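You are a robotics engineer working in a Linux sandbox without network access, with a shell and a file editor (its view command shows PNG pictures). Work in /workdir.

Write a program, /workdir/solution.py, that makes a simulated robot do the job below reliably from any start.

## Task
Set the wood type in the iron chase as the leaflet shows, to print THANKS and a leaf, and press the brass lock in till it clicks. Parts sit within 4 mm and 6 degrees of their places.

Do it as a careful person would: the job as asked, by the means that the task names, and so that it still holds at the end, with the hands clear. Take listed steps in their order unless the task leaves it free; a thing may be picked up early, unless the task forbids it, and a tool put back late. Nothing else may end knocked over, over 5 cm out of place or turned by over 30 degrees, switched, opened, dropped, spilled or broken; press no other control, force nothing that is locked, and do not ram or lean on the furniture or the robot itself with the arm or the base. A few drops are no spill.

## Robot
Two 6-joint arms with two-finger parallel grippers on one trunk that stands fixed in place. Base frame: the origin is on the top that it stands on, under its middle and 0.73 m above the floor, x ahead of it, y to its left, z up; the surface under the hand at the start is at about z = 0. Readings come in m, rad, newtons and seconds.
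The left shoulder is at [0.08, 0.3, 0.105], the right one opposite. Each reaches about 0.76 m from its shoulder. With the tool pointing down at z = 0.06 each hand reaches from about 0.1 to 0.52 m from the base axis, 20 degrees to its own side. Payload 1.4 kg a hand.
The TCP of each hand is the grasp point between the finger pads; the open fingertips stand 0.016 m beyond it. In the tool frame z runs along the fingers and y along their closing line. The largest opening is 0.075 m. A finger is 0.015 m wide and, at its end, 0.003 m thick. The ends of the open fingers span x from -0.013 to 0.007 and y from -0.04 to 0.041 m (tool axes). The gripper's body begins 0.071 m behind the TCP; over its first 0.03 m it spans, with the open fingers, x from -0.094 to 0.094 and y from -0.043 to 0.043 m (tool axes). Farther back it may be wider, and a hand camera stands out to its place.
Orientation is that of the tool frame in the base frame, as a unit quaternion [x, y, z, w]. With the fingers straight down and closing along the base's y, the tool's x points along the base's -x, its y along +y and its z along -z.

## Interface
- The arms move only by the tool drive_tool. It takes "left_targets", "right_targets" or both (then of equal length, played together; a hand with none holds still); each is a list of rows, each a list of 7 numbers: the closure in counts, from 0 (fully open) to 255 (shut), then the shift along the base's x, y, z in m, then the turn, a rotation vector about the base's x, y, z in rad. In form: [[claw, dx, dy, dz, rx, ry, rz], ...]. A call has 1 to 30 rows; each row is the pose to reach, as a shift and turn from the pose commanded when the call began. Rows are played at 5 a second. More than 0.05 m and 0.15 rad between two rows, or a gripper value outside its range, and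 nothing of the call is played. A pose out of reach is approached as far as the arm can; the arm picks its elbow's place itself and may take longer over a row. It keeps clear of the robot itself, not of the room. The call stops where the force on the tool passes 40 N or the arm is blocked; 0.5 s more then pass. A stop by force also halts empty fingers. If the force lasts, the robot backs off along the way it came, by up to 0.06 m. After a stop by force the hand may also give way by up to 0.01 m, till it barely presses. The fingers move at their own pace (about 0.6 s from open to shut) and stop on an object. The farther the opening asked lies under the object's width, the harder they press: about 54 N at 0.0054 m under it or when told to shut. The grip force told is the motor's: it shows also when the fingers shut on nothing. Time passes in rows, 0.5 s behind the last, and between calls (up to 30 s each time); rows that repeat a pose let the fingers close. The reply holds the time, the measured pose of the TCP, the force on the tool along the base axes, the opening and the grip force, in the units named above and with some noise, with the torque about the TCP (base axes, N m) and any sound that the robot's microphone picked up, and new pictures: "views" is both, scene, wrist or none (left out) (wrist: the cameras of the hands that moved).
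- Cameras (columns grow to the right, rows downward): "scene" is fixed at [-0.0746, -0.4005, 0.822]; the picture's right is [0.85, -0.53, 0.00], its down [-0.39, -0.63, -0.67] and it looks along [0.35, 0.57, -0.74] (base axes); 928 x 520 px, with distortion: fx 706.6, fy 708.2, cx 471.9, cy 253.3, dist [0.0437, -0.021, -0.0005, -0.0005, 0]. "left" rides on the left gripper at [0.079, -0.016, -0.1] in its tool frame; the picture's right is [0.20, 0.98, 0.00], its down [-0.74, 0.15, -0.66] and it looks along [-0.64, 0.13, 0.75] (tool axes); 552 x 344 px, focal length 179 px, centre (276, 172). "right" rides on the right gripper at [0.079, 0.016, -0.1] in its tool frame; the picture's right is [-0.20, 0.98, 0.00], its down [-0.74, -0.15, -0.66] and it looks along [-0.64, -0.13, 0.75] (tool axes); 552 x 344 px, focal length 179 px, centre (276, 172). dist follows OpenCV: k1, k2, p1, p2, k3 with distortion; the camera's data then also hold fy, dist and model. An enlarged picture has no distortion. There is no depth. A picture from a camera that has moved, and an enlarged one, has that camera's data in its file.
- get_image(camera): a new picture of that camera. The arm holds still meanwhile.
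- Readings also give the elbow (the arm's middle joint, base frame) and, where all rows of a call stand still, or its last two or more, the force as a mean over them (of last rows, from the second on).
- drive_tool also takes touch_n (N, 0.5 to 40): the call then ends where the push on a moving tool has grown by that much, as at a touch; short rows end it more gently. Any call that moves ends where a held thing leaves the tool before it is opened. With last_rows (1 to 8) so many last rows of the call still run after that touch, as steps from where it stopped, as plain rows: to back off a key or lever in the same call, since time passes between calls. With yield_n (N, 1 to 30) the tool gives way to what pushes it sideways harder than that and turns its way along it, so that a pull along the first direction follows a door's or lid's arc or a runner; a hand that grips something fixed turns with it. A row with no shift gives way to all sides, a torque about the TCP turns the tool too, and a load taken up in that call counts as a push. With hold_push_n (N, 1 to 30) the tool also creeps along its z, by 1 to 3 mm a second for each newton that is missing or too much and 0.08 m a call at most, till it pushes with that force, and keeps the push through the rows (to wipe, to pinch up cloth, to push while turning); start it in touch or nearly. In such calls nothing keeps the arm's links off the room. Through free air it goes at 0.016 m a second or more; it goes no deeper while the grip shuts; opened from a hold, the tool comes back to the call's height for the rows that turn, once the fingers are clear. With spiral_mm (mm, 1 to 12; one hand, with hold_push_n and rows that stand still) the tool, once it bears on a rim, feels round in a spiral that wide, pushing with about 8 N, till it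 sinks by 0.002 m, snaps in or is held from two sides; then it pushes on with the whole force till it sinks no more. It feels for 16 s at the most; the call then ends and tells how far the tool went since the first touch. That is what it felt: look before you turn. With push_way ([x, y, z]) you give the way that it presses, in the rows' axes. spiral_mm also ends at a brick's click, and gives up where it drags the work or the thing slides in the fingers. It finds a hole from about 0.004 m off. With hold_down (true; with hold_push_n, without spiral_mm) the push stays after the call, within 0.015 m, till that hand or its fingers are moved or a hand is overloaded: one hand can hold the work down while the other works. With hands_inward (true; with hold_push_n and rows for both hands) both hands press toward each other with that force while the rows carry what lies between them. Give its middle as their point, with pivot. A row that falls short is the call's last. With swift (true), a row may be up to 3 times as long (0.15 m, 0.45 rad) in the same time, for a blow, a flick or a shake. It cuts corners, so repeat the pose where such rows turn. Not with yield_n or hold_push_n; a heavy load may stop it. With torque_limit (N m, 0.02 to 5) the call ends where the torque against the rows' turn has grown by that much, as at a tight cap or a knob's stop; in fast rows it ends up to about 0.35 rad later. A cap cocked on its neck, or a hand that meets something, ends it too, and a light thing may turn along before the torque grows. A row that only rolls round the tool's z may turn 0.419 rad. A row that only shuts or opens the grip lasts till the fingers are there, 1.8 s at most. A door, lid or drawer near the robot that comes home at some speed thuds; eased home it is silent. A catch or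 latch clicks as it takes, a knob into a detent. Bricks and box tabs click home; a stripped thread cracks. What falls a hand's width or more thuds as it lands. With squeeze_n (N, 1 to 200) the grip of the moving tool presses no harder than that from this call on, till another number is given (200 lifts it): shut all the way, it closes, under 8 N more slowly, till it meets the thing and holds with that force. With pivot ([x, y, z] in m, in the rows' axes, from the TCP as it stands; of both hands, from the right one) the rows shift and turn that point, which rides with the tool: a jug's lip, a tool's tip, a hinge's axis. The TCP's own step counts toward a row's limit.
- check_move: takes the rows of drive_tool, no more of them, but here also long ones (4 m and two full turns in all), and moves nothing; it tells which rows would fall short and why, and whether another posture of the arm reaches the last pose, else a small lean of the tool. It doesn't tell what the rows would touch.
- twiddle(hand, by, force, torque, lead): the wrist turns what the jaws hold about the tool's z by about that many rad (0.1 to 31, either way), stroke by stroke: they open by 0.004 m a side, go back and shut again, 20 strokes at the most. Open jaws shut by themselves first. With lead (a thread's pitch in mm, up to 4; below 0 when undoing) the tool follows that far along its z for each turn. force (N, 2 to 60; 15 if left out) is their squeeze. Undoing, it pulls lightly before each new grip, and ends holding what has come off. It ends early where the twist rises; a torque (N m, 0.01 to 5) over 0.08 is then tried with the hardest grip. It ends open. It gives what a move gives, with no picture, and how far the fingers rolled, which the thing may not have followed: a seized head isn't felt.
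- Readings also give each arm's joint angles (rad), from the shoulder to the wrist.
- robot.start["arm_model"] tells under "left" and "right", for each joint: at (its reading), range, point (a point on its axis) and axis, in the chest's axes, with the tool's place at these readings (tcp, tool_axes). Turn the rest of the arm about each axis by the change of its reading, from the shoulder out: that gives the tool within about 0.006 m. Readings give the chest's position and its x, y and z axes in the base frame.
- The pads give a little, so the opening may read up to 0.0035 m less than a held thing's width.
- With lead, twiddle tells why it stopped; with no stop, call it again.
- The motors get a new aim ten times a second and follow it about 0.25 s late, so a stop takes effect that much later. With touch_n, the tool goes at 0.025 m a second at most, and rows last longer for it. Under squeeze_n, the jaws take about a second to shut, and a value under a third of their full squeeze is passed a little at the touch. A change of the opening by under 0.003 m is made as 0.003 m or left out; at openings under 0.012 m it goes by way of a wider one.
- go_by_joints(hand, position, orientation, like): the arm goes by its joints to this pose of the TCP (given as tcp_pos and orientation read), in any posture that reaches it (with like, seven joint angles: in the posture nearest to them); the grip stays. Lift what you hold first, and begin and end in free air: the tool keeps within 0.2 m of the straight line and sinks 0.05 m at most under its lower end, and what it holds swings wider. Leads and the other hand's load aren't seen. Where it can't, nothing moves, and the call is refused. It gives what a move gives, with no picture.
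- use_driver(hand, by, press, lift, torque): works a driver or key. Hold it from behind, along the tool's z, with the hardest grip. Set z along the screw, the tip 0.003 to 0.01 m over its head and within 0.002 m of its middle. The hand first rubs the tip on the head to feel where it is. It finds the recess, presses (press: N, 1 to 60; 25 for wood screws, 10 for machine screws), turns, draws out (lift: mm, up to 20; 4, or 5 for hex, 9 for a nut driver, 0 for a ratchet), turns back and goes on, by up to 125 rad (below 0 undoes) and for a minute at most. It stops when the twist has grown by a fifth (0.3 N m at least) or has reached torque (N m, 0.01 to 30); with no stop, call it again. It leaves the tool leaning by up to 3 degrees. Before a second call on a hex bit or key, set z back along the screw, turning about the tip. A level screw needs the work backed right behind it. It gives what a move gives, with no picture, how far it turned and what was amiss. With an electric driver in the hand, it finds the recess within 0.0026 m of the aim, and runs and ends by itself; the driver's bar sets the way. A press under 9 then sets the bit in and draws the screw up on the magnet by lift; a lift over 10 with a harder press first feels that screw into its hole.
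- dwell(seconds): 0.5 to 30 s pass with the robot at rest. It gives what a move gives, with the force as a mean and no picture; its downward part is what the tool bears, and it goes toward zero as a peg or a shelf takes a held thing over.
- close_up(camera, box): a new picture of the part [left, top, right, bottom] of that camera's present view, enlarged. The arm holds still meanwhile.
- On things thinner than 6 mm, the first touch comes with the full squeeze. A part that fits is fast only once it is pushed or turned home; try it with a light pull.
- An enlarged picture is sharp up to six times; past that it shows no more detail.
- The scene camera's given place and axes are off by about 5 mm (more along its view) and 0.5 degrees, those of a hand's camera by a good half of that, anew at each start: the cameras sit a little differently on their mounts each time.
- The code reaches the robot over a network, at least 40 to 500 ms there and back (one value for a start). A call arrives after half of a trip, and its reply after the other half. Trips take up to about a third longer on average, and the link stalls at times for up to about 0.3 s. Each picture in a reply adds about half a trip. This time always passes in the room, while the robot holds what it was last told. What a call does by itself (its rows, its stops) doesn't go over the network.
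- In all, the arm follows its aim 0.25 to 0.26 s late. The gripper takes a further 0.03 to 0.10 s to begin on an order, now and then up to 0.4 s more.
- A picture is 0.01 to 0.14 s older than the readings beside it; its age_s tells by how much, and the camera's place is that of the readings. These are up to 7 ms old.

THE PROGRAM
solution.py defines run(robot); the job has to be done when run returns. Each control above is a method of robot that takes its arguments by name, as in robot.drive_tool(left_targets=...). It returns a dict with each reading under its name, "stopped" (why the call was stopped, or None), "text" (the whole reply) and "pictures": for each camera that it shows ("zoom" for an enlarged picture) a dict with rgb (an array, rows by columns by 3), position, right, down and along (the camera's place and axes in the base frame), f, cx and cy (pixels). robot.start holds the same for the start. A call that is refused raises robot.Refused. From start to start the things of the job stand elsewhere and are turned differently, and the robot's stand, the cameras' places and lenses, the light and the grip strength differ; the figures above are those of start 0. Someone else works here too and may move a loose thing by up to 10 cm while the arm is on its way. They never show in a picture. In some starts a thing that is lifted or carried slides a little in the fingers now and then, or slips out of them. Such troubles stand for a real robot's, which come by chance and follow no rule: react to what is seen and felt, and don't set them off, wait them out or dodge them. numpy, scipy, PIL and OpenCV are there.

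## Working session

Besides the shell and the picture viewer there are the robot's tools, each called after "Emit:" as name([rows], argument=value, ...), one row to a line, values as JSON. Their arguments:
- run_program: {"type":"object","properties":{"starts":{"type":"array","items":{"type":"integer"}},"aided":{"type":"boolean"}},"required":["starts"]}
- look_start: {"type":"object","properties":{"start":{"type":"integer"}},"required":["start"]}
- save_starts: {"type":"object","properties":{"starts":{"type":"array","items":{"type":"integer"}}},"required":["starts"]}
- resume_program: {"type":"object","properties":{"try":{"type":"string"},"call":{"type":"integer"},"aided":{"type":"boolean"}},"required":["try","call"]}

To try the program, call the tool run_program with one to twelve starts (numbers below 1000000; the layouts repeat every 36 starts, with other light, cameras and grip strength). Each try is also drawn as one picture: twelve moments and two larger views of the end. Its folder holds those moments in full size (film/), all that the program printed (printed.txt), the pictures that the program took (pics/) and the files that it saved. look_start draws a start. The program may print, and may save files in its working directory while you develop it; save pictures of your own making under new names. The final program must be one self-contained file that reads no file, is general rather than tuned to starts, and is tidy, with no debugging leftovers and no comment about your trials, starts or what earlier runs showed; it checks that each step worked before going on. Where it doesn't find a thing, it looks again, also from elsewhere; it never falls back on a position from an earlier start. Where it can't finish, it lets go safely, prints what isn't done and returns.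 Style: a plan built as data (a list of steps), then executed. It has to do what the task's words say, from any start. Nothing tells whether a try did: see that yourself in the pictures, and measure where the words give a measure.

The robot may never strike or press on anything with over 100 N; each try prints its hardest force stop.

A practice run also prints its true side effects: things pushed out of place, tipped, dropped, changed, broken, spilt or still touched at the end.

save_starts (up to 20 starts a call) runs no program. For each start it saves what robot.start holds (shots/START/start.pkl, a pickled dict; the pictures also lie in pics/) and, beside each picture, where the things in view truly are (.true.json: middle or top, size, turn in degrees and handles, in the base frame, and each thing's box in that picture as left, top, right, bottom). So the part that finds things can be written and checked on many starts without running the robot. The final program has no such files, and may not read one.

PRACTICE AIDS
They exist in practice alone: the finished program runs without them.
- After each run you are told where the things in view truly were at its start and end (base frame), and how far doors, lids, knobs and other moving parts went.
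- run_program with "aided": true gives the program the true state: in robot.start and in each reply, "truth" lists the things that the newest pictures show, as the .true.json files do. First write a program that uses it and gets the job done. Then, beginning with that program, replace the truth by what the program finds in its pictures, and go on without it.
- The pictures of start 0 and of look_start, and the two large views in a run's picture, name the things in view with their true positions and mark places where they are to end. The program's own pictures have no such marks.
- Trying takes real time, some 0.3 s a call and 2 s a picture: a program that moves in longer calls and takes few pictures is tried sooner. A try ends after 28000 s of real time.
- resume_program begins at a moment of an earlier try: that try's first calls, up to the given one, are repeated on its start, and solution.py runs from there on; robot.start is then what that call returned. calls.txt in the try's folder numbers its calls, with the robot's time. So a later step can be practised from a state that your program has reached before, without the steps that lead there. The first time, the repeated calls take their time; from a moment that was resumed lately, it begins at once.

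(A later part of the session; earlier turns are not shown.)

```bash
cd /workdir && cat src/p4*.py
```

```text
# ---------------------------------------------------------------------------------------------
# The room, and planning in it
# ---------------------------------------------------------------------------------------------

EASY, ALLOWED = 1.0, 2.3    # the strain of a pose with some margin left, and with none
PITCHES = np.array([0, 15, -15, 30, -30, 38, -45]) * DEG
GRIP_GAP = 8 * MM           # between each open finger and the part
# Ways to grip: that gap, the fingertips below the part's top and off its middle, and the cost.
GRIPS = [(gap * MM, depth * MM, aside * MM, cost) for gap, depth, aside, cost in [
    (8, 12.3, 0, 0), (4, 12.3, 0, 1.5), (8, 9.5, 0, 1.5), (4, 9.5, 0, 3), (4, 12.3, 5, 3),
    (4, 12.3, -5, 3), (4, 7.5, 0, 5), (4, 7.5, 5, 6), (4, 7.5, -5, 6)]]


def box_gap(balls, shape, pose):
    local = carry(inverse(pose), balls[:, :3])
    outside = np.maximum(np.maximum(shape.low - local, local - shape.high), 0)
    return (np.linalg.norm(outside, axis=1) - balls[:, 3]).min()


def ball_gap(balls, others):
    distances = np.linalg.norm(balls[:, None, :3] - others[:, :3], axis=-1)
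    return (distances - balls[:, 3:] - others[:, 3]).min()


def leaflet_gap(balls, foot):
    x, y, z = carry(inverse(foot), balls[:, :3]).T
    face = z * np.sin(LEAFLET_LEAN) - x * np.cos(LEAFLET_LEAN)
    front = np.max([face, -x, x - 0.2, z - LEAFLET_SLANT * np.cos(LEAFLET_LEAN)], axis=0)
    side = np.abs(y) - LEAFLET_HALF_WIDTH
    gap = np.where((front > 0) & (side > 0), np.hypot(front, side), np.maximum(front, side))
    return (gap - balls[:, 3]).min() - 9 * MM


def penalty(value, least, enough):
    """0 from `enough` up, 1 at `least`, and steeply more below that."""
    return (max(0.0, enough - value) / (enough - least)) ** 3


def lean_of(tool):
    return np.arccos(np.clip(-tool[2, 2], -1, 1))


def cheapest(options):
    return min(options, key=lambda option: option[0])


class Grasp:
    """A way for a hand to hold a part that stands on `foot`, a frame given in the part's own."""

    def __init__(self, hand, part, foot, quarter, pitch=0.0, grip=GRIPS[0]):
        self.hand, self.part, self.foot = hand, part, foot
        self.gap, depth, aside, self.cost = grip
        height = np.abs(foot[:3, 2]) @ part.size
        pinch = shift(aside, 0, height - depth + 5 * MM + 5 * MM * abs(np.sin(pitch)))
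        # The tool's pose in the part's frame.
        self.tool = (foot @ turn(z=quarter * np.pi / 2) @ pinch @ DOWN @ turn(y=pitch)
                     @ shift(z=5 * MM - TIP))
        self.axis = np.abs(self.tool[:3, 1]).argmax()      # the part's axis between the fingers
        self.width, self.span = part.size[self.axis], np.abs(self.tool[:3, 1]) @ part.size
        self.opening = self.span + 2 * self.gap
        self.cost += 3 * (self.span > self.width + 2 * MM)

    def gripped(self, held, width):
        """A part's pose in the tool frame once the fingers have closed on it to a width.  They
        centre it, and they square it unless it is caught cornerwise."""
        x, _, z = carry(held, self.part.middle)
        axis = held[:3, self.axis] * np.sign(held[1, self.axis])
        spin = cross(axis, (0, 1, 0)) / np.sinc(np.arccos(min(axis[1], 1)) / np.pi)
        squared = width < self.width + 3.5 * MM
        return shift(x, 0, z) @ turn(*spin * squared) @ frame(held[:3, :3]) @ shift(*-self.part.middle)

    def parting(self):
        """The most upright face that the part can be left on, and its pose as it is let go over
        the origin: as nearly on that face as the hand can lean."""
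        foot = max((foot for foot in self.part.feet if lean_of(inverse(foot) @ self.tool) < 62 * DEG),
                   key=lambda foot: foot[2, 2])
        lean = heading(inverse(foot) @ self.tool)[1]
        pose = turn(*-lean * max(0, 1 - 36 * DEG / max(np.linalg.norm(lean), 1e-9))) @ inverse(foot)
        return foot, raised(pose, -self.part.lowest(pose))


class Room:
    """What has been seen of the things on the table."""

    def __init__(self, hands):
        self.hands = hands
        self.chase = self.leaflet = None
        self.walls = {}         # by the side of the chase: a pose whose x points into the wall
        self.loose = []         # sightings of the parts that lie about
        self.seated = {}        # the poses of the parts in the chase, in their order
        self.clutter = []       # balls around other things
        self.setbacks = []      # (hand, pose) that could not be reached or gave no grip
        self.robot_balls = {    # for each hand the rest of the robot, with the other arm at home
            hand: np.vstack([ROBOT_BALLS, *other.balls(other.home, WIDEST, other.angles_for(other.home))])
            for hand, other in (hands, hands[::-1])}

    def bodies(self):
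        """The chase and the parts, as (shape, pose)."""
        return ([(CHASE, self.chase)] * (self.chase is not None)
                + [(PARTS[name], pose) for name, pose in self.seated.items()]
                + [(seen.part, seen.pose) for seen in self.loose])

    def around(self, pose, reach=0.08):
        """The bodies near a pose, but not the one at it."""
        return [(shape, place) for shape, place in self.bodies()
                if shape is CHASE or 12 * MM < apart(place, pose) < reach]

    def unset(self):
        return [part for name, part in PARTS.items() if name not in self.seated]

    def note(self, seen):
        self.forget(seen.pose)
        self.loose.append(seen)

    def forget(self, pose):
        self.loose = [seen for seen in self.loose if apart(seen.pose, pose) > 17 * MM]

    def unseat(self, name):
        """Counts a part in the chase as a loose one again."""
        self.note(Sighting(PARTS[name], self.seated.pop(name), 1.0))

    def find(self, part):
        return max((seen for seen in self.loose if seen.part is part),
                   key=lambda seen: seen.score, default=None)

    def slot(self, part):
        """Where a part belongs: the lock on its pin, a piece of type against the row so far."""
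        before = itertools.takewhile(lambda name: name != part.name, self.seated)
        along = -POCKET[0] + sum(PARTS[name].width for name in before) + part.width / 2
        return self.chase @ shift(PIN[0] if part.name == "lock" else along, 0, FLOOR)

    def over_chase(self, point):
        return box_gap(np.r_[point[:2], 0, 0][None], CHASE, self.chase) < 14 * MM

    def on_table(self, point):
        """Whether a part could lie there."""
        ball = np.r_[point, 0][None]
        near = self.chase is None or np.linalg.norm(point[:2] - self.chase[:2, 3]) < 0.56
        return near and point[0] > -0.04 and min(ball_gap(ball, ROBOT_BALLS),
                                                 self.fixture_gap(ball, False) + 9 * MM) > 0

    def fixture_gap(self, balls, wary=True):
        """The distance to the walls and the leaflet; while these are not known, a wary hand
        keeps within the space where the arms stood at the start."""
        gaps = [((wall[:3, 3] - balls[:, :3]) @ wall[:3, 0] - balls[:, 3]).min()
                for wall in self.walls.values()]
        if self.leaflet is not None:
            gaps.append(leaflet_gap(balls, self.leaflet))
        elif wary:
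            gaps.append(0.43 - (balls[:, 0] + balls[:, 3] - np.maximum(0, balls[:, 2] - 0.05) / 2).max())
        if self.chase is None and wary:
            gaps.append(0.46 - (np.abs(balls[:, 1]) + balls[:, 3]).max())
        return min(gaps, default=1.0)

    # -- poses --

    def strain(self, hand, pose, opening, bodies=()):
        """How badly a pose of a hand strains its joints' limits and its distance from things."""
        angles = hand.angles_for(pose) if abs(hand.arm.roll(pose)) < 2.3 else None
        if angles is None:
            return 1e4
        fingers, wrist, upper_arm = hand.balls(pose, opening, angles)
        balls = np.vstack([fingers, wrist])
        own = np.vstack([self.robot_balls[hand] + np.r_[hand.error[6:8], 0, 0], upper_arm])
        near = min((box_gap(balls, shape, place) + 4 * MM * (shape is CHASE)     # it may be touched
                    for shape, place in bodies), default=1)
        return (penalty(hand.leeway(angles), 0.05, 0.2)
                + penalty(self.fixture_gap(balls), 8 * MM, 35 * MM)
                + penalty(ball_gap(balls, own), 5 * MM, 30 * MM)
                + penalty((wrist[:, 2] - wrist[:, 3]).min(), 18 * MM, 30 * MM)
                + penalty((fingers[:, 2] - fingers[:, 3]).min(), 0, 4 * MM)
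                + penalty(near, 2 * MM, 7 * MM))

    def effort(self, hand, tool, opening, bodies=()):
        """The cost of coming down on a pose from above; infinite if the strain is too much."""
        strain = self.strain(hand, tool, opening, bodies)
        if strain < ALLOWED:
            strain = max(strain, self.strain(hand, raised(tool, TRAVEL - 10 * MM), opening))
        if strain >= ALLOWED:
            return np.inf
        return strain + 8 * max(0, strain - EASY) + sum(
            4 * np.exp(-(apart(pose, tool) / 0.02) ** 2 - (angle_between(pose, tool) / 0.22) ** 2)
            for other, pose in self.setbacks if other is hand)

    @staticmethod
    def least_taking(grasp, pose):
        return grasp.cost + (lean_of(pose @ grasp.tool) / 0.5) ** 2

    def taking(self, grasp, pose):
        """The effort of taking a part from a pose, or of leaving it there."""
        return (self.effort(grasp.hand, pose @ grasp.tool, grasp.opening, self.around(pose, 0.15))
                + self.least_taking(grasp, pose))

    def setting(self, grasp):
        """The least effort of setting a part in the chase with a grasp, and its pose there."""
        lean = lean_of(grasp.tool)
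        if abs(grasp.tool[1, 1]) < 0.9 or lean > 16 * DEG:
            return np.inf, None
        options = []
        for slot in grasp.part.likenesses(self.slot(grasp.part)):
            tool = slot @ grasp.tool
            blind = tool[:3, 0] @ self.chase[:3, 0] > 0       # the load hides the row's end
            options.append((self.effort(grasp.hand, tool, grasp.opening) + 0.1 * blind + 4 * lean, slot))
        return cheapest(options)

    # -- plans --

    def grasps(self, part, foot, grips=GRIPS):
        """Yields (cost of what remains once the part is held, grasp, whether it can set it)."""
        plain = min(self.setting(Grasp(hand, part, part.feet[0], quarter))[0]
                    for hand in self.hands for quarter in (0, 2))
        if plain == np.inf:
            raise Trouble(f"no hand reaches the place of the {part.name} in the chase")
        for hand, quarter, pitch in itertools.product(self.hands, range(4), PITCHES):
            grasp = Grasp(hand, part, foot, quarter, pitch)
            direct, detour = self.setting(grasp)[0] - plain, 3 + 9 * (1 - grasp.parting()[0][2, 2])
            for grip in grips:
                yield min(direct, detour), Grasp(hand, part, foot, quarter, pitch, grip), direct < detour

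    def plan(self, part, pose, aside=False):
        """How to take a part, and where to leave it on the way (None: it goes into the chase)."""
        options = [(np.inf, None, False)]
        ways = [way for foot in part.footings(pose) for way in self.grasps(part, foot)]
        ways.sort(key=lambda way: way[0] + self.least_taking(way[1], pose))
        for remains, grasp, direct in ways:
            if remains + self.least_taking(grasp, pose) < cheapest(options)[0] + 1:
                options.append((remains + self.taking(grasp, pose), grasp, direct))
        options = sorted((option for option in options if option[0] < np.inf), key=lambda o: o[0])
        if not options:
            self.forget(pose)
            raise Trouble(f"no hand has room to take the {part.name} at {where(pose)}")
        if options[0][2] and not aside:
            return options[0][1], None
        grasps = [(self.taking(grasp, pose), grasp) for _, grasp, _ in options[:3]]
        return self.stopover(grasps, pose)

    def free_spots(self, pose):
        """Places with room around them to leave the part now at a pose, nearest first."""
        bodies, balls = self.around(pose, 1.0), np.array([*ROBOT_BALLS, *self.clutter])
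        spots = []
        for x, y in grid(np.arange(0.15, 0.45, 0.025), np.arange(-0.25, 0.3, 0.025)):
            ball = np.array([[x, self.chase[1, 3] + y, 10 * MM, 0]])
            gaps = [box_gap(ball, *body) for body in bodies]
            if min(*gaps, self.fixture_gap(ball) - 25 * MM, ball_gap(ball, balls)) > 42 * MM:
                spot = shift(*ball[0, :2])
                spots.append((3 * apart(spot, pose) + 3 * apart(spot, self.chase), spot))
        return sorted(spots, key=lambda entry: entry[0])

    def stopover(self, grasps, pose):
        """The best of these (effort, grasp) for a part at a pose, and a pose on the table to leave
        it with that grasp, from where it can be brought on its way to the chase."""
        best, spots = (np.inf, None, None), self.free_spots(pose)
        for effort, grasp in grasps:
            part, (foot, parting) = grasp.part, grasp.parting()
            stuck = 3 + 9 * (1 - foot[2, 2])
            onward = [(remains + self.least_taking(after, inverse(foot)), remains, after)
                      for remains, after, _ in self.grasps(part, foot, GRIPS[:1]) if remains < stuck]
            onward = sorted(onward, key=lambda way: way[0])[:6]
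            least = effort + self.least_taking(grasp, parting) + min([stuck] + [w[0] for w in onward])
            for (distance, spot), yaw in itertools.product(spots, np.arange(0, 360, 30) * DEG):
                if distance + least > best[0] - 0.15:
                    break
                place = spot @ turn(z=yaw)
                cost = distance + effort + self.taking(grasp, place @ parting)
                if cost < best[0]:
                    cost += min([stuck + 6 + 20 * apart(spot, self.chase)]
                                + [remains + self.taking(after, place @ inverse(foot))
                                   for _, remains, after in onward])
                    best = cheapest([best, (cost, grasp, place @ parting)])
        if best[1] is None:
            raise Trouble(f"there is no free place to put the {grasps[0][1].part.name} down")
        return best[1:]

    def routes(self, hand, start, goal):
        """Yields ways from `start` to `goal`, the better first: poses swung about the arm's foot
        and drawn in more or less."""
        ends, others = [hand.polar(start), hand.polar(goal)], []
        for low, high in ((0, 1), (0.2, 0.36), (0.24, 0.3), (0.24, 0.24), (0.19, 0.19), (0.3, 0.3)):
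            turning = [np.r_[end[0], np.clip(end[1], low, high), end[2:]] for end in ends]
            stops, poses = [ends[0], *turning, ends[1]], []
            for a, b in zip(stops, stops[1:]):
                change = np.abs(b - a)
                swing = abs(b[0] + b[3] - a[0] - a[3]) + change[0] / 2 + np.linalg.norm(change[4:])
                length = np.linalg.norm(change[:3] * [max(a[1], b[1]), 1, 1])
                count = int(np.ceil(max(swing / 0.12, length / 0.032)))
                poses += [hand.from_polar(*(a + (b - a) * (i + 1) / count)) for i in range(count)]
            poses = [hand.lifted(pose) for pose in poses or [goal]]
            strains = [self.strain(hand, pose, hand.opening) for pose in [start, *poses[::-2]]]
            if max(strains) < min(max(strains[:2]) + 0.15, 1.5 * ALLOWED + 2 * strains[0]):
                yield poses
            elif max(strains) < 1.5 * ALLOWED + 2 * strains[0]:
                others.append((max(strains), poses))
        yield from (poses for _, poses in sorted(others, key=lambda other: other[0]))

    # -- where to look from --

    def lookouts(self, cells):
        """Poses for the hands to look about from, and for each which of these points it shows."""
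        ways, shown = [], []
        for hand in self.hands:
            view, tool = hand.masked(hand.picture, WIDEST), hand.pose
            for bearing, reach, roll in grid(np.arange(-90, 91, 15) * DEG, np.arange(0.15, 0.45, 0.07),
                                             np.arange(-100, 101, 50) * DEG):
                pose = hand.from_polar(bearing, reach, LOOK_HIGH, roll)
                eye = (pose @ hand.mount)[:3, 3]
                pixels = view.project(carry(tool @ inverse(pose), cells))
                ranges = np.linalg.norm(cells - eye, axis=1)
                rays, toward = (cells - eye) / ranges[:, None], ROBOT_BALLS[:, :3] - eye
                along = np.minimum(rays @ toward.T, ranges[:, None])
                gaps = np.linalg.norm(toward - along[..., None] * rays[:, None], axis=-1)
                ways.append((hand, pose))
                shown.append(view.inside(pixels, 20) & (view.at(view.clear, pixels) > 0.5)
                             & (ranges < 0.36) & (gaps > ROBOT_BALLS[:, 3]).all(1))
        return ways, np.array(shown)

    def side_view(self, part, pose, way):
        """A hand and a pose for it to see a part from the direction `way`, or None."""
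        camera = carry(pose, part.middle) * [1, 1, 0] + turn(z=way)[:3, :3] @ (0.12, 0, 0.09)
        for hand in sorted(self.hands, key=lambda hand: np.linalg.norm(hand.arm.base - camera)):
            for yaw in way + np.pi + np.array([0, 35, -35, 65, -65]) * DEG:
                tool = tool_pose(camera + turn(z=yaw)[:3, :3] @ (0.08, 0, 0), yaw)
                if self.strain(hand, tool, WIDEST) < EASY:
                    return hand, tool
        return None
```

```bash
cd /workdir && cat src/p6*.py
```

```text
# ---------------------------------------------------------------------------------------------
# The job
# ---------------------------------------------------------------------------------------------

IN_FINGERS = spread((0.7 * DEG, 2.5 * DEG, 0.7 * DEG), (2 * MM, 0.5 * MM, 2 * MM))
SLID = spread((1 * DEG, 7 * DEG, 1 * DEG), (3 * MM, 0.5 * MM, 3 * MM))
IN_POCKET = spread((0.5 * DEG, 0.5 * DEG, 1.5 * DEG), (1.2 * MM, 0.7 * MM, 0.5 * MM))
LET_GO = spread(2 * DEG, (2 * MM, 0.7 * MM, 2 * MM))


class Job(Scout):
    """The steps of the plan, and the handling that they are made of."""

    def __init__(self, robot):
        super().__init__(robot)
        self.last_seen = {}         # where each part was when it was last handled or aimed at
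        self.fallen = set()         # the parts that may have turned over unseen

    # -- taking and leaving --

    def take(self, grasp, pose):
        """Comes down on a part by sight, grips it and lifts it."""
        hand, part, room = grasp.hand, grasp.part, self.room
        expected = room.taking(grasp, pose)
        self.register(hand)
        hand.grip(grasp.opening)
        self.travel(hand, pose @ grasp.tool)
        hand.calibrate()
        hand.grip(grasp.opening)
        if room.over_chase(pose[:3, 3]):
            self.follow_chase(hand)
        pose = self.sight(hand, part, pose, 22)
        if room.taking(grasp, pose) > expected + 2:
            raise Trouble(f"there is less room around the {part.name} than it seemed")
        room.setbacks.append((hand, pose @ grasp.tool))        # unless the grip succeeds
        if apart(hand.pose, hand.lifted(pose @ grasp.tool)) > 10 * MM:
            self.travel(hand, pose @ grasp.tool)
            pose = self.sight(hand, part, pose, 8)
        pose = self.come_down(grasp, pose)
        held = inverse(hand.pose) @ pose
        hand.grip(0)
        width = hand.opening + 1.5 * MM
        if not grasp.width - 3.5 * MM < width < grasp.span + 3.5 * MM:
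            raise Trouble(f"the fingers closed to {hand.opening:.3f} m on the {part.name}")
        hand.load, hand.grasp, hand.held = part, grasp, grasp.gripped(held, width)
        room.forget(pose)
        room.setbacks.pop()
        self.fallen.discard(part)
        hand.rise()
        self.watch(hand, chase=False)

    def come_down(self, grasp, pose):
        """Brings the open fingers from above to either side of a part; returns the part's pose."""
        hand, part = grasp.hand, grasp.part
        for _ in range(3):
            above = shift(*(pose @ grasp.foot)[:3, 2] * 20 * MM)
            hand.settle(above @ pose @ grasp.tool, tries=2)
            pose = self.sight(hand, part, pose, 8)
            miss = twist_between(hand.pose, above @ pose @ grasp.tool)
            if np.linalg.norm(miss[3:5]) < 0.4 * grasp.gap and np.linalg.norm(miss[:3]) < 3 * DEG:
                break
        if np.linalg.norm(miss[3:5]) > grasp.gap:
            raise Trouble(f"the hand would not come over the {part.name}")
        for _ in range(3):
            hand.settle(pose @ grasp.tool, tries=2)
            view = hand.look(cube(carry(pose, part.middle), 24 * MM))
            found = locate(view, part, pose, spread(1 * DEG, 1.5 * MM), self.room.around(pose))
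            if found.support < 0.5:
                raise Trouble(f"the {part.name} is not between the fingers")
            pose = self.anchor(hand, view, part, found)
            if np.linalg.norm(twist_between(hand.pose, pose @ grasp.tool)[3:]) < 2.2 * MM:
                break
        if np.linalg.norm(twist_between(hand.pose, pose @ grasp.tool)[3:]) > 4 * MM:
            raise Trouble(f"the fingers did not get down beside the {part.name}")
        return pose

    def watch(self, hand, chase=True):
        """Measures how the load sits in the fingers, and where it is against the chase."""
        part, room = hand.load, self.room
        if not hand.holds():
            raise Trouble(f"the {part.name} has slipped out of the fingers")
        pose = hand.pose @ hand.held
        points = carry(pose, part.corners * [1.3, 1.3, 1.15])
        if chase:
            along = carry(inverse(room.chase), pose[:3, 3])[0] + np.array([-48, 34]) * MM
            section = grid(along, [-38 * MM, 38 * MM], [FLOOR, RIM])
            points = np.vstack([points, carry(room.chase, section)])
        view = hand.look(points)
        if chase:
            self.sight_row(hand, view)
        tool = hand.pose
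        pose = tool @ hand.held
        others, play = room.around(pose), IN_FINGERS / (100 if chase else 1)
        found = fit([view], part, pose, in_base_axes(play, tool), others)
        if found.support < 0.75:
            slid = locate(view, part, pose, in_base_axes(SLID, tool), others)
            found = slid if slid.support > found.support + 0.12 else found
        if found.support < 0.4:
            raise Trouble(f"the {part.name} does not show in the fingers as it should")
        hand.held = inverse(tool) @ found.pose
        return found.pose

    @staticmethod
    def release(hand, gap=GRIP_GAP):
        """Opens the fingers and draws them up and away from the part."""
        hand.load = None
        hand.grip(hand.opening + 2 * gap)
        hand.relax()
        hand.rise()

    def is_free(self, hand, place):
        """Whether the table is bare around a place beneath the load."""
        steps = np.arange(-28, 29, 2) * MM
        points = plane(place[0, 3] + steps, place[1, 3] + steps, 8 * MM)
        view = hand.look(points.reshape(-1, 3))
        view.hide_bodies(hand.bodies(), 6 * MM)
        return (view.flatten(view.colour * view.clear, points) > 0.3).mean() < 0.04

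    def leave(self, hand, place):
        """Stands the load on the table, at a place or at the next best that is free."""
        part, room = hand.load, self.room
        for _ in range(4):
            self.travel(hand, place @ inverse(hand.held))
            if self.is_free(hand, place):
                break
            room.clutter.append(np.r_[place[:3, 3], 20 * MM])
            place = room.stopover([(0, hand.grasp)], place)[1]
        hand.line(raised(place, 8 * MM) @ inverse(hand.held))
        hand.line(raised(hand.pose, -part.lowest(hand.pose @ hand.held) - 10 * MM), step=3 * MM)
        pose = part.laid_flat(hand.pose @ hand.held)
        hand.relax()
        self.release(hand)
        room.note(Sighting(part, pose, 1.0, all_round=part not in self.fallen))

    # -- setting --

    def sight_row(self, hand, view):
        """Learns where a hand is from the chase and from the last type set in it."""
        room = self.room
        self.sight_chase(hand, view)
        for age, (name, place) in enumerate(list(room.seated.items())[:-3:-1]):
            covariance = hand.uncertainty(place[:3, 3]) + in_base_axes(IN_POCKET, place)
            found = locate(view, PARTS[name], place, covariance, room.around(place) + hand.bodies())
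            if found.support > 0.7 and found.count > 40:
                slack = spread((0.5 * DEG, 0.5 * DEG, 3 * DEG), ((0.2 + age) * MM, 2 * MM, 0.3 * MM))
                hand.learn(view, found, place, in_base_axes(slack, place))
                return

    def miss(self, pose, goal):
        """The twist from a pose to a goal, in the chase's axes."""
        return (twist_between(pose, goal).reshape(2, 3) @ self.room.chase[:3, :3]).ravel()

    def nudge(self, hand, twist, step=3 * MM):
        """Moves the load by a twist in the chase's axes."""
        twist = (np.reshape(twist, (2, 3)) @ self.room.chase[:3, :3].T).ravel()
        hand.line(moved(hand.pose @ hand.held, twist) @ inverse(hand.held), step)

    def line_up(self, hand, goal, along):
        """Brings the load by sight, in ever smaller steps down, to just above a place in the
        pocket, and within `along` of it along the row.  Returns its pose."""
        pose = self.watch(hand)
        for number, height in enumerate(np.array([18, 11, 7, 5, 4, 4, 4, 4]) * MM):
            miss = self.miss(pose, raised(goal, RIM - FLOOR + height))
            small = np.array([1.2 * DEG, 1.2 * DEG, 0.7 * DEG, along / 2, 0.2 * MM, 0])
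            if number:
                miss = np.where(np.abs(miss) < small, 0, miss) * [1, 1, 1, 0.85, 0.85, 1]
                miss[5] = min(miss[5], 0) if miss[5] < 2.5 * MM else miss[5]
            self.nudge(hand, miss, step=6 * MM)
            pose = self.watch(hand)
            miss = np.abs(self.miss(pose, goal))
            if (miss[4] + miss[2] * hand.load.width / 2 < 0.6 * MM and miss[3] < along
                    and miss[:2].max() < 2 * DEG and pose[2, 3] < RIM + 7.5 * MM):
                break
        return pose

    def sink(self, hand, goal, along):
        """Lowers the load into the pocket; returns its pose, or None if it stays on the rim."""
        pose = self.line_up(hand, goal, along)
        miss = self.miss(pose, raised(goal, RIM - FLOOR - 5 * MM))
        self.nudge(hand, miss * [0, 0, 0, 0, 0.7, 1], step=2 * MM)
        for _ in range(4):
            pose = self.watch(hand)
            if pose[2, 3] < RIM - 2.5 * MM:
                return pose
            miss = self.miss(pose, goal)
            miss *= [0, 0, 1, abs(miss[3]) > along / 2, 1.3, 0]
            self.nudge(hand, miss + [0, 0, 0, 0, 0, -2 * MM], step=1 * MM)
        hand.relax()
        self.nudge(hand, (0, 0, 0, 0, 0, 12 * MM))
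        return None

    def insert(self, hand):
        """Sets the load in the pocket a little off the row, slides it up to the row, and lets go.
        The lock goes straight down on its pin."""
        part, room = hand.load, self.room
        self.travel(hand, room.setting(hand.grasp)[1] @ inverse(hand.held))
        self.follow_chase(hand)
        slot, locking = part.nearest(room.slot(part), hand.pose @ hand.held), part.name == "lock"
        spare = PIN[0] - 3 * MM - carry(inverse(room.chase), slot[:3, 3])[0] - part.width / 2
        gap = -0.2 * MM if locking else min(9 * MM, spare / 2)
        for _ in range(4):
            pose = self.sink(hand, shift(*room.chase[:3, 0] * gap) @ slot,
                             0.5 * MM if locking else gap / 2.5)
            if pose is not None:
                break
        else:
            self.fallen.add(part)
            raise Trouble(f"the {part.name} stays on the chase's rim")
        if not locking:
            self.nudge(hand, (0, 0, 0, 0, 0, min(0, FLOOR + 4 * MM - pose[2, 3])))
            self.nudge(hand, (0, 0, 0, self.miss(pose, slot)[3] - 10 * MM, 0, 0), step=2 * MM)
            self.watch(hand)
            hand.relax(0.3)
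        self.nudge(hand, (0, 0, 0, 0, 0, FLOOR - 5 * MM - (hand.pose @ hand.held)[2, 3]))
        self.watch(hand)
        hand.relax(0.4)
        self.release(hand, 6 * MM)
        room.seated[part.name] = slot
        if self.faults(hand, list(room.seated)[-2:])[-1:] == [part.name]:
            room.unseat(part.name)
            raise Trouble(f"the {part.name} does not sit as it should")

    def faults(self, hand, names):
        """Measures parts in the chase from where a hand is; returns those that sit amiss."""
        room, faulty = self.room, []
        self.follow_chase(hand)
        view = hand.look(np.vstack([cube(room.seated[name][:3, 3] + [0, 0, 10 * MM], 40 * MM)
                                    for name in names]))
        self.sight_chase(hand, view)
        for name in names:
            part, pose = PARTS[name], room.seated[name]
            found = locate(view, part, pose, in_base_axes(LET_GO, pose), room.around(pose))
            miss = np.abs(self.miss(found.pose, part.nearest(room.slot(part), pose)))
            if found.support > 0.7:
                room.seated[name] = levelled(found.pose, FLOOR)
            slack = (2 if name == ROW[-1] else 4) * MM      # the last must leave room for the lock
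            if found.support < 0.7 or miss[:3].max() > 6 * DEG or miss[3] > slack or miss[5] > 5 * MM:
                faulty.append(name)
        return faulty

    def recover(self):
        """After some trouble: frees the busy hand of its load and lifts it clear."""
        hand = self.busy
        if hand is None:
            return
        hand.relax()
        if hand.holds():
            pose = hand.pose @ hand.held
            self.leave(hand, self.room.stopover([(0, hand.grasp)], pose)[1])
            return
        lost, hand.load = hand.load, None
        if hand.claw == 255:
            hand.grip(min(WIDEST, max(hand.opening, DEPTH) + 2 * GRIP_GAP))
        if lost:
            self.last_seen[lost] = hand.pose @ hand.held
            self.fallen.add(lost)
        hand.rise()

    def fetch(self, part):
        """Finds a part that is not in its place yet; returns its pose."""
        room = self.room
        centre = carry(self.last_seen.get(part, room.chase), part.middle) * [1, 1, 0] + [0, 0, 20 * MM]
        if not room.find(part) and part in self.fallen and self.busy:
            view = self.busy.look(cube(centre, 45 * MM))
            seen = self.identify(self.busy, view, centre, 22, part)
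            if seen:
                self.record(view, seen)
        if not self.search([part], centre, part):
            for seen in room.loose:
                seen.score = min(seen.score, SEEN)
            if not self.search([part], room.chase[:3, 3], part):
                return None
        seen = room.find(part)
        hidden = tilt_of(seen.pose) > 1 or (part in self.fallen and not part.glyph)
        if hidden and not seen.all_round and part.lies_flat(seen.pose):
            self.make_out(seen)
        self.last_seen[part] = room.find(part).pose
        return room.find(part).pose

    def handle(self, part, aside=False):
        """Brings a part from wherever it lies into the chase, or else (`aside`) onto the table."""
        for _ in range(8):
            try:
                self.recover()
                pose = self.fetch(part)
                if pose is None:
                    break
                grasp, stopover = self.room.plan(part, pose, aside)
                self.take(grasp, pose)
                if stopover is None:
                    return self.insert(grasp.hand)
                self.leave(grasp.hand, stopover)
                if aside:
                    return None
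            except MISHAPS as trouble:
                print(f"{part.name}: {trouble}; trying again")
        raise Trouble(f"the {part.name} could not be {'taken' if self.room.find(part) else 'found'}")

    # -- the steps of the plan --

    def set(self, name):
        self.handle(PARTS[name])

    def review(self):
        """Looks along the whole row from its side; returns the parts that sit amiss."""
        room, faulty = self.room, []
        names = list(room.seated)
        for group in (names[:4], names[4:]):
            middle = np.mean([room.seated[name][:3, 3] for name in group], axis=0) * [1, 1, 0]
            ways = [(hand, tool_pose(middle + turn(z=yaw)[:3, :3] @ (25 * MM, 0, 0.085), yaw))
                    for hand in self.hands
                    for yaw in yaw_of(room.chase) + np.arange(0, 360, 45) * DEG]
            hand, tool = min(ways, key=lambda way: room.effort(*way, WIDEST) + (way[0] is not self.busy)
                             + abs(way[1][:3, 0] @ room.chase[:3, 0]))
            self.register(hand)
            self.travel(hand, tool)
            hand.grip(WIDEST)
            doubtful = self.faults(hand, group)
            if doubtful:
                hand.line(raised(hand.pose, 20 * MM))
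                faulty += self.faults(hand, doubtful)
        return faulty

    def proofread(self, _):
        """Checks the row before it is locked, and sets it anew from the first fault on."""
        room = self.room
        for _ in range(3):
            for name in ROW:
                if name not in room.seated:
                    self.set(name)
            faulty = self.review()
            if not faulty:
                return
            print("Setting anew from the", faulty[0], "on")
            for name in reversed(ROW[ROW.index(faulty[0]):]):
                room.unseat(name)
                if name != faulty[0]:
                    self.handle(PARTS[name], aside=True)
        raise Trouble("the row will not come right")

    def press(self, name):
        """Presses the lock down with the shut fingertips, harder each time, till it clicks."""
        room = self.room
        for force in (20, 26, 30):
            if name not in room.seated:
                self.set(name)
            top = room.seated[name] @ shift(z=PARTS[name].height)
            tools = [top @ turn(z=yaw) @ DOWN @ shift(-2 * MM, 0, -TIP) for yaw in (0, np.pi)]
            hand, tool = min(itertools.product(self.hands, tools), key=lambda way: room.effort(*way, 0)
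                             + 0.1 * np.linalg.norm(twist_between(way[0].pose, way[1])))
            self.register(hand)
            self.travel(hand, tool)
            hand.grip(0)
            self.follow_chase(hand)
            for height in (12 * MM, 6 * MM):
                self.sight_row(hand, hand.look(cube(top[:3, 3], 45 * MM)))
                hand.settle(raised(tool, height), tries=2)
            hand.push(force)
            hand.rise()
            if any(each.clicked for each in self.hands):
                return
            if name in self.review():
                room.unseat(name)
        raise Trouble("the lock did not click")

    def inspect(self, _):
        """Looks the finished row over."""
        faulty = self.review()
        if faulty:
            raise Trouble(f"these do not seem to sit as they should: {', '.join(faulty)}")

    def perform(self, action, name):
        """Does a step of the plan, with two more tries if there is trouble."""
        for tries_left in (2, 1, 0):
            try:
                self.recover()
                return getattr(self, action)(name)
            except MISHAPS as trouble:
                if not tries_left:
                    raise
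                print(f"{action}: {trouble}; trying again")

    def finish(self):
        """Lets go of whatever is held and takes the hands clear."""
        for _ in range(4):
            try:
                self.recover()
                if self.busy:
                    self.rest(self.busy)
                return
            except MISHAPS as trouble:
                print(f"While clearing the hands: {trouble}")


def run(robot):
    job, steps = Job(robot), list(PLAN)
    try:
        while steps:
            job.perform(*steps[0])
            steps.pop(0)
        print("The type is set and the lock has clicked home.")
    except MISHAPS as trouble:
        left = ", ".join(" ".join(filter(None, step)) for step in steps)
        print(f"Stopped: {trouble}. Not done: {left}.")
    finally:
        job.finish()
```

```bash
cd /workdir && cat src/p5*.py
```

```text
# ---------------------------------------------------------------------------------------------
# Finding things
# ---------------------------------------------------------------------------------------------

SEEN, SURE = 0.55, 0.8      # scores from which a sighting counts, and needs no second look


def cube(point, half):
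    return point + grid([-half, half], [-half, half], [-15 * MM, 15 * MM])


def locate(view, shape, guess, covariance, others=()):
    """Fits a shape near a guess: straight away if it is close, else after a search."""
    fits = [fit([view], shape, guess, 4 * covariance, others)]
    if fits[0].support < 0.85:
        start = search(view, shape, guess, covariance, others)
        fits.append(fit([view], shape, start, 4 * covariance, others))
    return max(fits, key=lambda found: found.support)


class Scout:
    """Moves the hands about, and keeps the room's record up to date with the three cameras."""

    def __init__(self, robot):
        self.scene, self.hands = Scene(robot), [Hand(robot, "left"), Hand(robot, "right")]
        self.room = Room(self.hands)
        self.busy = None            # the hand that is away from its resting place
        self.evidence = {}          # how well the leaflet and the walls have shown so far

    # -- moving about --

    def travel(self, hand, goal):
        """Takes a hand over everything to a pose, or to travelling height above it."""
        if self.busy not in (None, hand):
            self.rest(self.busy)
        self.busy, above = hand, hand.lifted(goal)
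        hand.rise()
        routes = self.room.routes(hand, hand.lifted(hand.pose), above)
        route = next((poses for poses in routes if hand.can_follow([*poses, goal])), None)
        if route is None:
            self.room.setbacks.append((hand, goal))
            raise Trouble(f"the {hand.side} hand has no clear way to {where(goal)}")
        hand.follow(route)
        if np.linalg.norm(twist_between(hand.pose, above)[3:]) > 6 * MM:
            hand.settle(above, tolerance=6 * MM, tries=2)
        hand.command = hand.reading

    def arrives(self, hand, lookout):
        """Takes an open hand to a place to look from; returns whether it got there."""
        try:
            self.travel(hand, lookout)
        except Trouble:
            return False
        hand.grip(WIDEST)
        hand.calibrate()
        return True

    def rest(self, hand):
        self.travel(hand, hand.home)
        self.busy = None

    def look_about(self, centre, radius):
        """Takes the hands to one lookout after another, each time to see most of what has not
        been seen around a centre.  Yields each hand when it is there, then the scene camera."""
        room = self.room
        cells = np.array([cell for cell in grid(TABLE_X[::12], TABLE_Y[::12], [15 * MM])
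                          if room.on_table(cell)])
        wanted = np.exp(-np.linalg.norm(cells[:, :2] - centre[:2], axis=1) / radius)
        ways, shown = room.lookouts(cells)
        for _ in range(16):
            gains = shown @ wanted * [1 if hand is self.busy else 0.7 for hand, _ in ways]
            best = next((i for i in np.argsort(-gains) if room.strain(*ways[i], WIDEST) < EASY), None)
            if best is None:
                return
            (hand, pose), seen = ways[best], shown[best].copy()
            shown[best] = False
            if room.leaflet is not None:
                self.register(hand)
            if self.arrives(hand, pose):
                yield hand
                yield self.scene
                wanted[seen] *= 0.05

    # -- the things that stay put --

    def survey(self, _):
        """Finds the chase, the leaflet, the walls and the parts."""
        room = self.room
        for hand in self.hands:
            if hand is not self.busy:
                hand.line(hand.home, step=30 * MM)
                hand.calibrate()
        for eye in itertools.chain([self.scene], self.look_about(np.array([0.3, 0]), 0.4)):
            self.study(eye, eye.look())
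            if room.chase is not None and self.evidence.get("leaflet", 0) > 0.2:
                break
        if room.chase is None:
            raise Trouble("the chase was not seen from anywhere")
        self.register(min(self.hands, key=lambda hand: np.linalg.norm(hand.arm.base - room.chase[:3, 3])))
        self.search(room.unset(), room.chase[:3, 3])

    def study(self, eye, view):
        """Looks for the chase, the leaflet and the walls in a wide view."""
        room = self.room
        if room.chase is None or not eye.registered:
            found = find_chase(view, (0.6 if eye is self.scene else 3) * DEG)
            if found and room.chase is None:
                room.chase = levelled(eye.learn(view, found, levelled(found.pose), STANDING))
                eye.learn(view, fit([view], CHASE, room.chase, spread(1 * DEG, 3 * MM)), room.chase)
                eye.registered = True
            elif found and apart(found.pose, room.chase) < 0.08:
                flipped = found.pose[:3, 0] @ room.chase[:3, 0] < 0
                eye.learn(view, found, room.chase @ turn(z=np.pi * flipped))
                eye.registered = True
        if not eye.registered:
            return
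        if self.evidence.get("leaflet", 0) < 0.3:
            foot, score = find_leaflet(view)
            if score > self.evidence.get("leaflet", 0.14):
                room.leaflet, self.evidence["leaflet"] = foot, score
        for side in (-1, 1):
            distance, depth = find_wall(view, room.chase, side)
            wall = room.chase @ turn(z=np.pi * (side < 0)) @ shift(x=distance + 10 * MM)
            key = round(wall[1, 0])
            if wall[:3, 3] @ wall[:3, 0] > 0.43 and depth > self.evidence.get(key, 0.06):
                room.walls[key], self.evidence[key] = wall, depth

    def register(self, hand):
        """Has a hand look at the chase from close by, to learn how its own readings err."""
        if hand.oriented:
            return
        hand.oriented, room = True, self.room
        poses = [tool_pose(room.chase[:3, 3] + turn(z=yaw)[:3, :3] @ (-back, 0, LOOK_HIGH), yaw)
                 for back in (0.05, 0.09, 0.14, 0.2, 0.27, 0.35, 0.45)
                 for yaw in (yaw_of(room.chase) + np.pi / 2, hand.arm.bearing(room.chase[:3, 3]))]
        for pose in [pose for pose in poses if room.strain(hand, pose, WIDEST) < 0.5][:3]:
            if not self.arrives(hand, pose):
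                continue
            hand.registered = False
            self.study(hand, hand.look())
            if hand.registered:
                view = hand.look(carry(room.chase, CHASE.corners * 1.15))
                if self.sight_chase(hand, view) and not room.seated:
                    self.find_pin(view)
                return

    def sight_chase(self, hand, view):
        """Learns where a hand is from the chase; returns whether that showed as expected."""
        chase = self.room.chase
        covariance = hand.uncertainty(chase[:3, 3]) + spread(0.1 * DEG, 0.3 * MM)
        found = locate(view, CHASE, chase, covariance, self.room.bodies()[1:] + hand.bodies())
        good = found.support > 0.6 and found.count > 40
        if good:
            hand.learn(view, found, chase)
        return good

    def follow_chase(self, hand):
        """Sights the chase in a wide view, and notes its new place if it has been moved."""
        room, view = self.room, hand.look()
        if self.sight_chase(hand, view):
            return
        view.hide_bodies(hand.bodies(), 2 * MM)
        found = find_chase(view, 1 * DEG)
        if found is None:
            raise Trouble(f"the chase does not show at {where(room.chase)}")
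        flipped = found.pose[:3, 0] @ room.chase[:3, 0] < 0
        move = levelled(found.pose) @ turn(z=np.pi * flipped) @ inverse(room.chase)
        room.chase = move @ room.chase
        room.seated = {name: move @ pose for name, pose in room.seated.items()}
        hand.learn(view, found, room.chase)

    def find_pin(self, view):
        """Turns the chase's frame round if the brass pin shows at its other end."""
        patch = plane(*[np.arange(-3, 3.1, 0.5) * MM] * 2, 0).reshape(-1, 3) + PIN
        here, there = (view.at(view.wood * view.clear, view.project(carry(pose, patch))).mean()
                       for pose in (self.room.chase, self.room.chase @ turn(z=np.pi)))
        if there > here + 0.2:
            self.room.chase = self.room.chase @ turn(z=np.pi)

    # -- the parts --

    def confirm(self, eye, view, part, guess, tilt, depth):
        """A sighting of a part whose colour, outline and edges agree with a guess, or None.
        The guess may be off by about `tilt`, and by `depth` along the line of sight."""
        if not part.tints[0] < view.tint(carry(guess, part.corners)) < part.tints[1]:
            return None
        swing, ray = eye.uncertainty(guess[:3, 3]), (guess[:3, 3] - view.eye) / view.eye[2]
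        covariance = spread((tilt, tilt, max(tilt, 4 * DEG)), (2 * MM, 2 * MM, 0.5 * MM))
        covariance[:2, :2] += swing[:2, :2]
        covariance[3:, 3:] += (swing[5, 5] + depth ** 2) * np.outer(ray, ray)
        found = locate(view, part, guess, covariance, self.room.around(guess))
        likeness = match(view, carry(found.pose, part.middle), part, [found.pose], 1)[0].score
        score = (likeness + found.support) / 2 - 0.04 * (tilt_of(found.pose) > 1)
        if found.support > 0.8 and found.count > 40 and score > SEEN:
            return Sighting(part, found.pose, score, found)
        return None

    def identify(self, eye, view, spot, reach, fallen=None):
        """Which part lies near a spot, and how; None if none does.  All stand upright on the
        table, but the part `fallen` may lie any way up."""
        guesses = recognise(view, spot, self.room.unset(), reach)
        sightings = best_first(self.confirm(eye, view, guess.part, guess.pose, 0.3 * DEG, 0)
                               for guess in guesses[:3]
                               if guess.score > max(0.3, guesses[0].score - 0.15))
        over_chase = self.room.over_chase(spot)
        plain = sightings and sightings[0].score > 0.85 and not over_chase
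        if fallen and not plain and view.tint(cube(spot, (8 + reach) * MM)):
            ray = spot - view.eye
            spot = spot + ray * ((28 if over_chase else 13) * MM - spot[2]) / ray[2]
            sightings += [self.confirm(eye, view, fallen, guess.pose, 6 * DEG, 8 * MM)
                          for guess in recognise_fallen(view, spot, fallen, reach) if guess.score > 0.3]
        return next(iter(best_first(sightings)), None)

    def record(self, view, seen):
        """Notes a sighting from afar, unless there is a better one of that spot."""
        part, room = seen.part, self.room
        if part.lies_flat(seen.pose):
            ray = seen.pose[:3, 3] - view.eye
            seen.pose = part.laid_flat(shift(*-ray * part.lowest(seen.pose) / ray[2]) @ seen.pose)
        if all(old.score < seen.score + 0.1 for old in room.loose if apart(old.pose, seen.pose) < 17 * MM):
            room.note(seen)

    def scan(self, eye, fallen):
        """Looks closely at everything of a part's colour that an eye sees and that isn't known."""
        room, view, zoom = self.room, eye.look(), None
        self.study(eye, view)
        if not eye.registered:
            return
        if room.leaflet is not None:
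            half, slant = LEAFLET_HALF_WIDTH, LEAFLET_SLANT
            view.hide(carry(leaflet_face(room.leaflet),
                            [(-half, 0, 0), (half, 0, 0), (half, slant, 0), (-half, slant, 0)]))
        view.hide_bodies([(PARTS[name], pose) for name, pose in room.seated.items()]
                         + [(seen.part, seen.pose) for seen in room.loose if self.sure(seen)], 4 * MM)
        for spot in [spot for spot in wood_spots(view) if room.on_table(spot)][:14]:
            if not 0.7 < view.tint(cube(spot, 12 * MM)) < 2.7:
                continue
            if zoom is None or not zoom.inside(zoom.project(cube(spot, 25 * MM))).all():
                zoom = eye.look(cube(spot, 40 * MM))
            seen = self.identify(eye, zoom, spot, 12, None if self.sure(room.find(fallen)) else fallen)
            if seen:
                self.record(zoom, seen)

    def sure(self, seen):
        return seen is not None and seen.score > SURE and seen is self.room.find(seen.part)

    def search(self, parts, centre, fallen=None):
        """Looks from one place after another till these parts have been seen; returns whether
        they were."""
        first = [eye for eye in (self.busy, self.scene) if eye]
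        eyes = itertools.chain(first, self.look_about(centre, 0.1 if fallen else 0.2))
        while not all(self.room.find(part) for part in parts):
            eye = next(eyes, None)
            if eye is None:
                return False
            self.scan(eye, fallen)
        return True

    def sight(self, hand, part, pose, reach):
        """Looks again at a loose part from close by; returns its pose, or raises if it is gone."""
        room, spot, seen = self.room, carry(pose, part.middle), None
        view = hand.look(cube(spot, (20 + reach) * MM))
        if tilt_of(pose) > 1 * DEG or not part.lies_flat(pose):
            guess = match(view, spot, part, [pose], reach)[0].pose
            seen = self.confirm(hand, view, part, guess, 3 * DEG, 3 * MM)
        if not seen or seen.score < SURE:
            seen = next(iter(best_first([seen, self.identify(hand, view, spot, reach, part)])), None)
        room.forget(pose)
        if seen:
            seen.pose = seen.part.nearest(self.anchor(hand, view, seen.part, seen.fit), pose)
            room.note(seen)
        if not seen or seen.part is not part:
            raise Trouble(f"the {part.name} is no longer at {where(pose)}")
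        if angle_between(seen.pose, pose) > 25 * DEG:
            raise Trouble(f"the {part.name} lies otherwise than it seemed")
        return seen.pose

    @staticmethod
    def anchor(hand, view, part, found):
        """The pose of a fitted part.  If it lies on the table, the hand learns from that."""
        if not part.lies_flat(found.pose):
            return found.pose
        return part.laid_flat(hand.learn(view, found, part.laid_flat(found.pose), STANDING))

    def make_out(self, seen):
        """Looks at a fallen part from all sides, to tell which way its face is turned."""
        part, stand = seen.part, seen.pose @ seen.part.foot(seen.pose)
        poses = [stand @ turn(z=quarter * np.pi / 2) @ inverse(foot)
                 for foot in part.feet for quarter in range(4)]
        scores = np.array([0.01 * pose[2, 2] for pose in poses])
        for quarter in range(4):
            way = self.room.side_view(part, seen.pose, yaw_of(stand) + quarter * np.pi / 2)
            if way:
                self.register(way[0])
            if way and self.arrives(*way):
                spot = carry(seen.pose, part.middle)
                view = way[0].look(cube(spot, 35 * MM))
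                scores += [like.score for like in match(view, spot, part, poses, 10)]
        if scores.max() > SEEN:
            self.room.note(Sighting(part, poses[scores.argmax()], 1.0, all_round=True))
```

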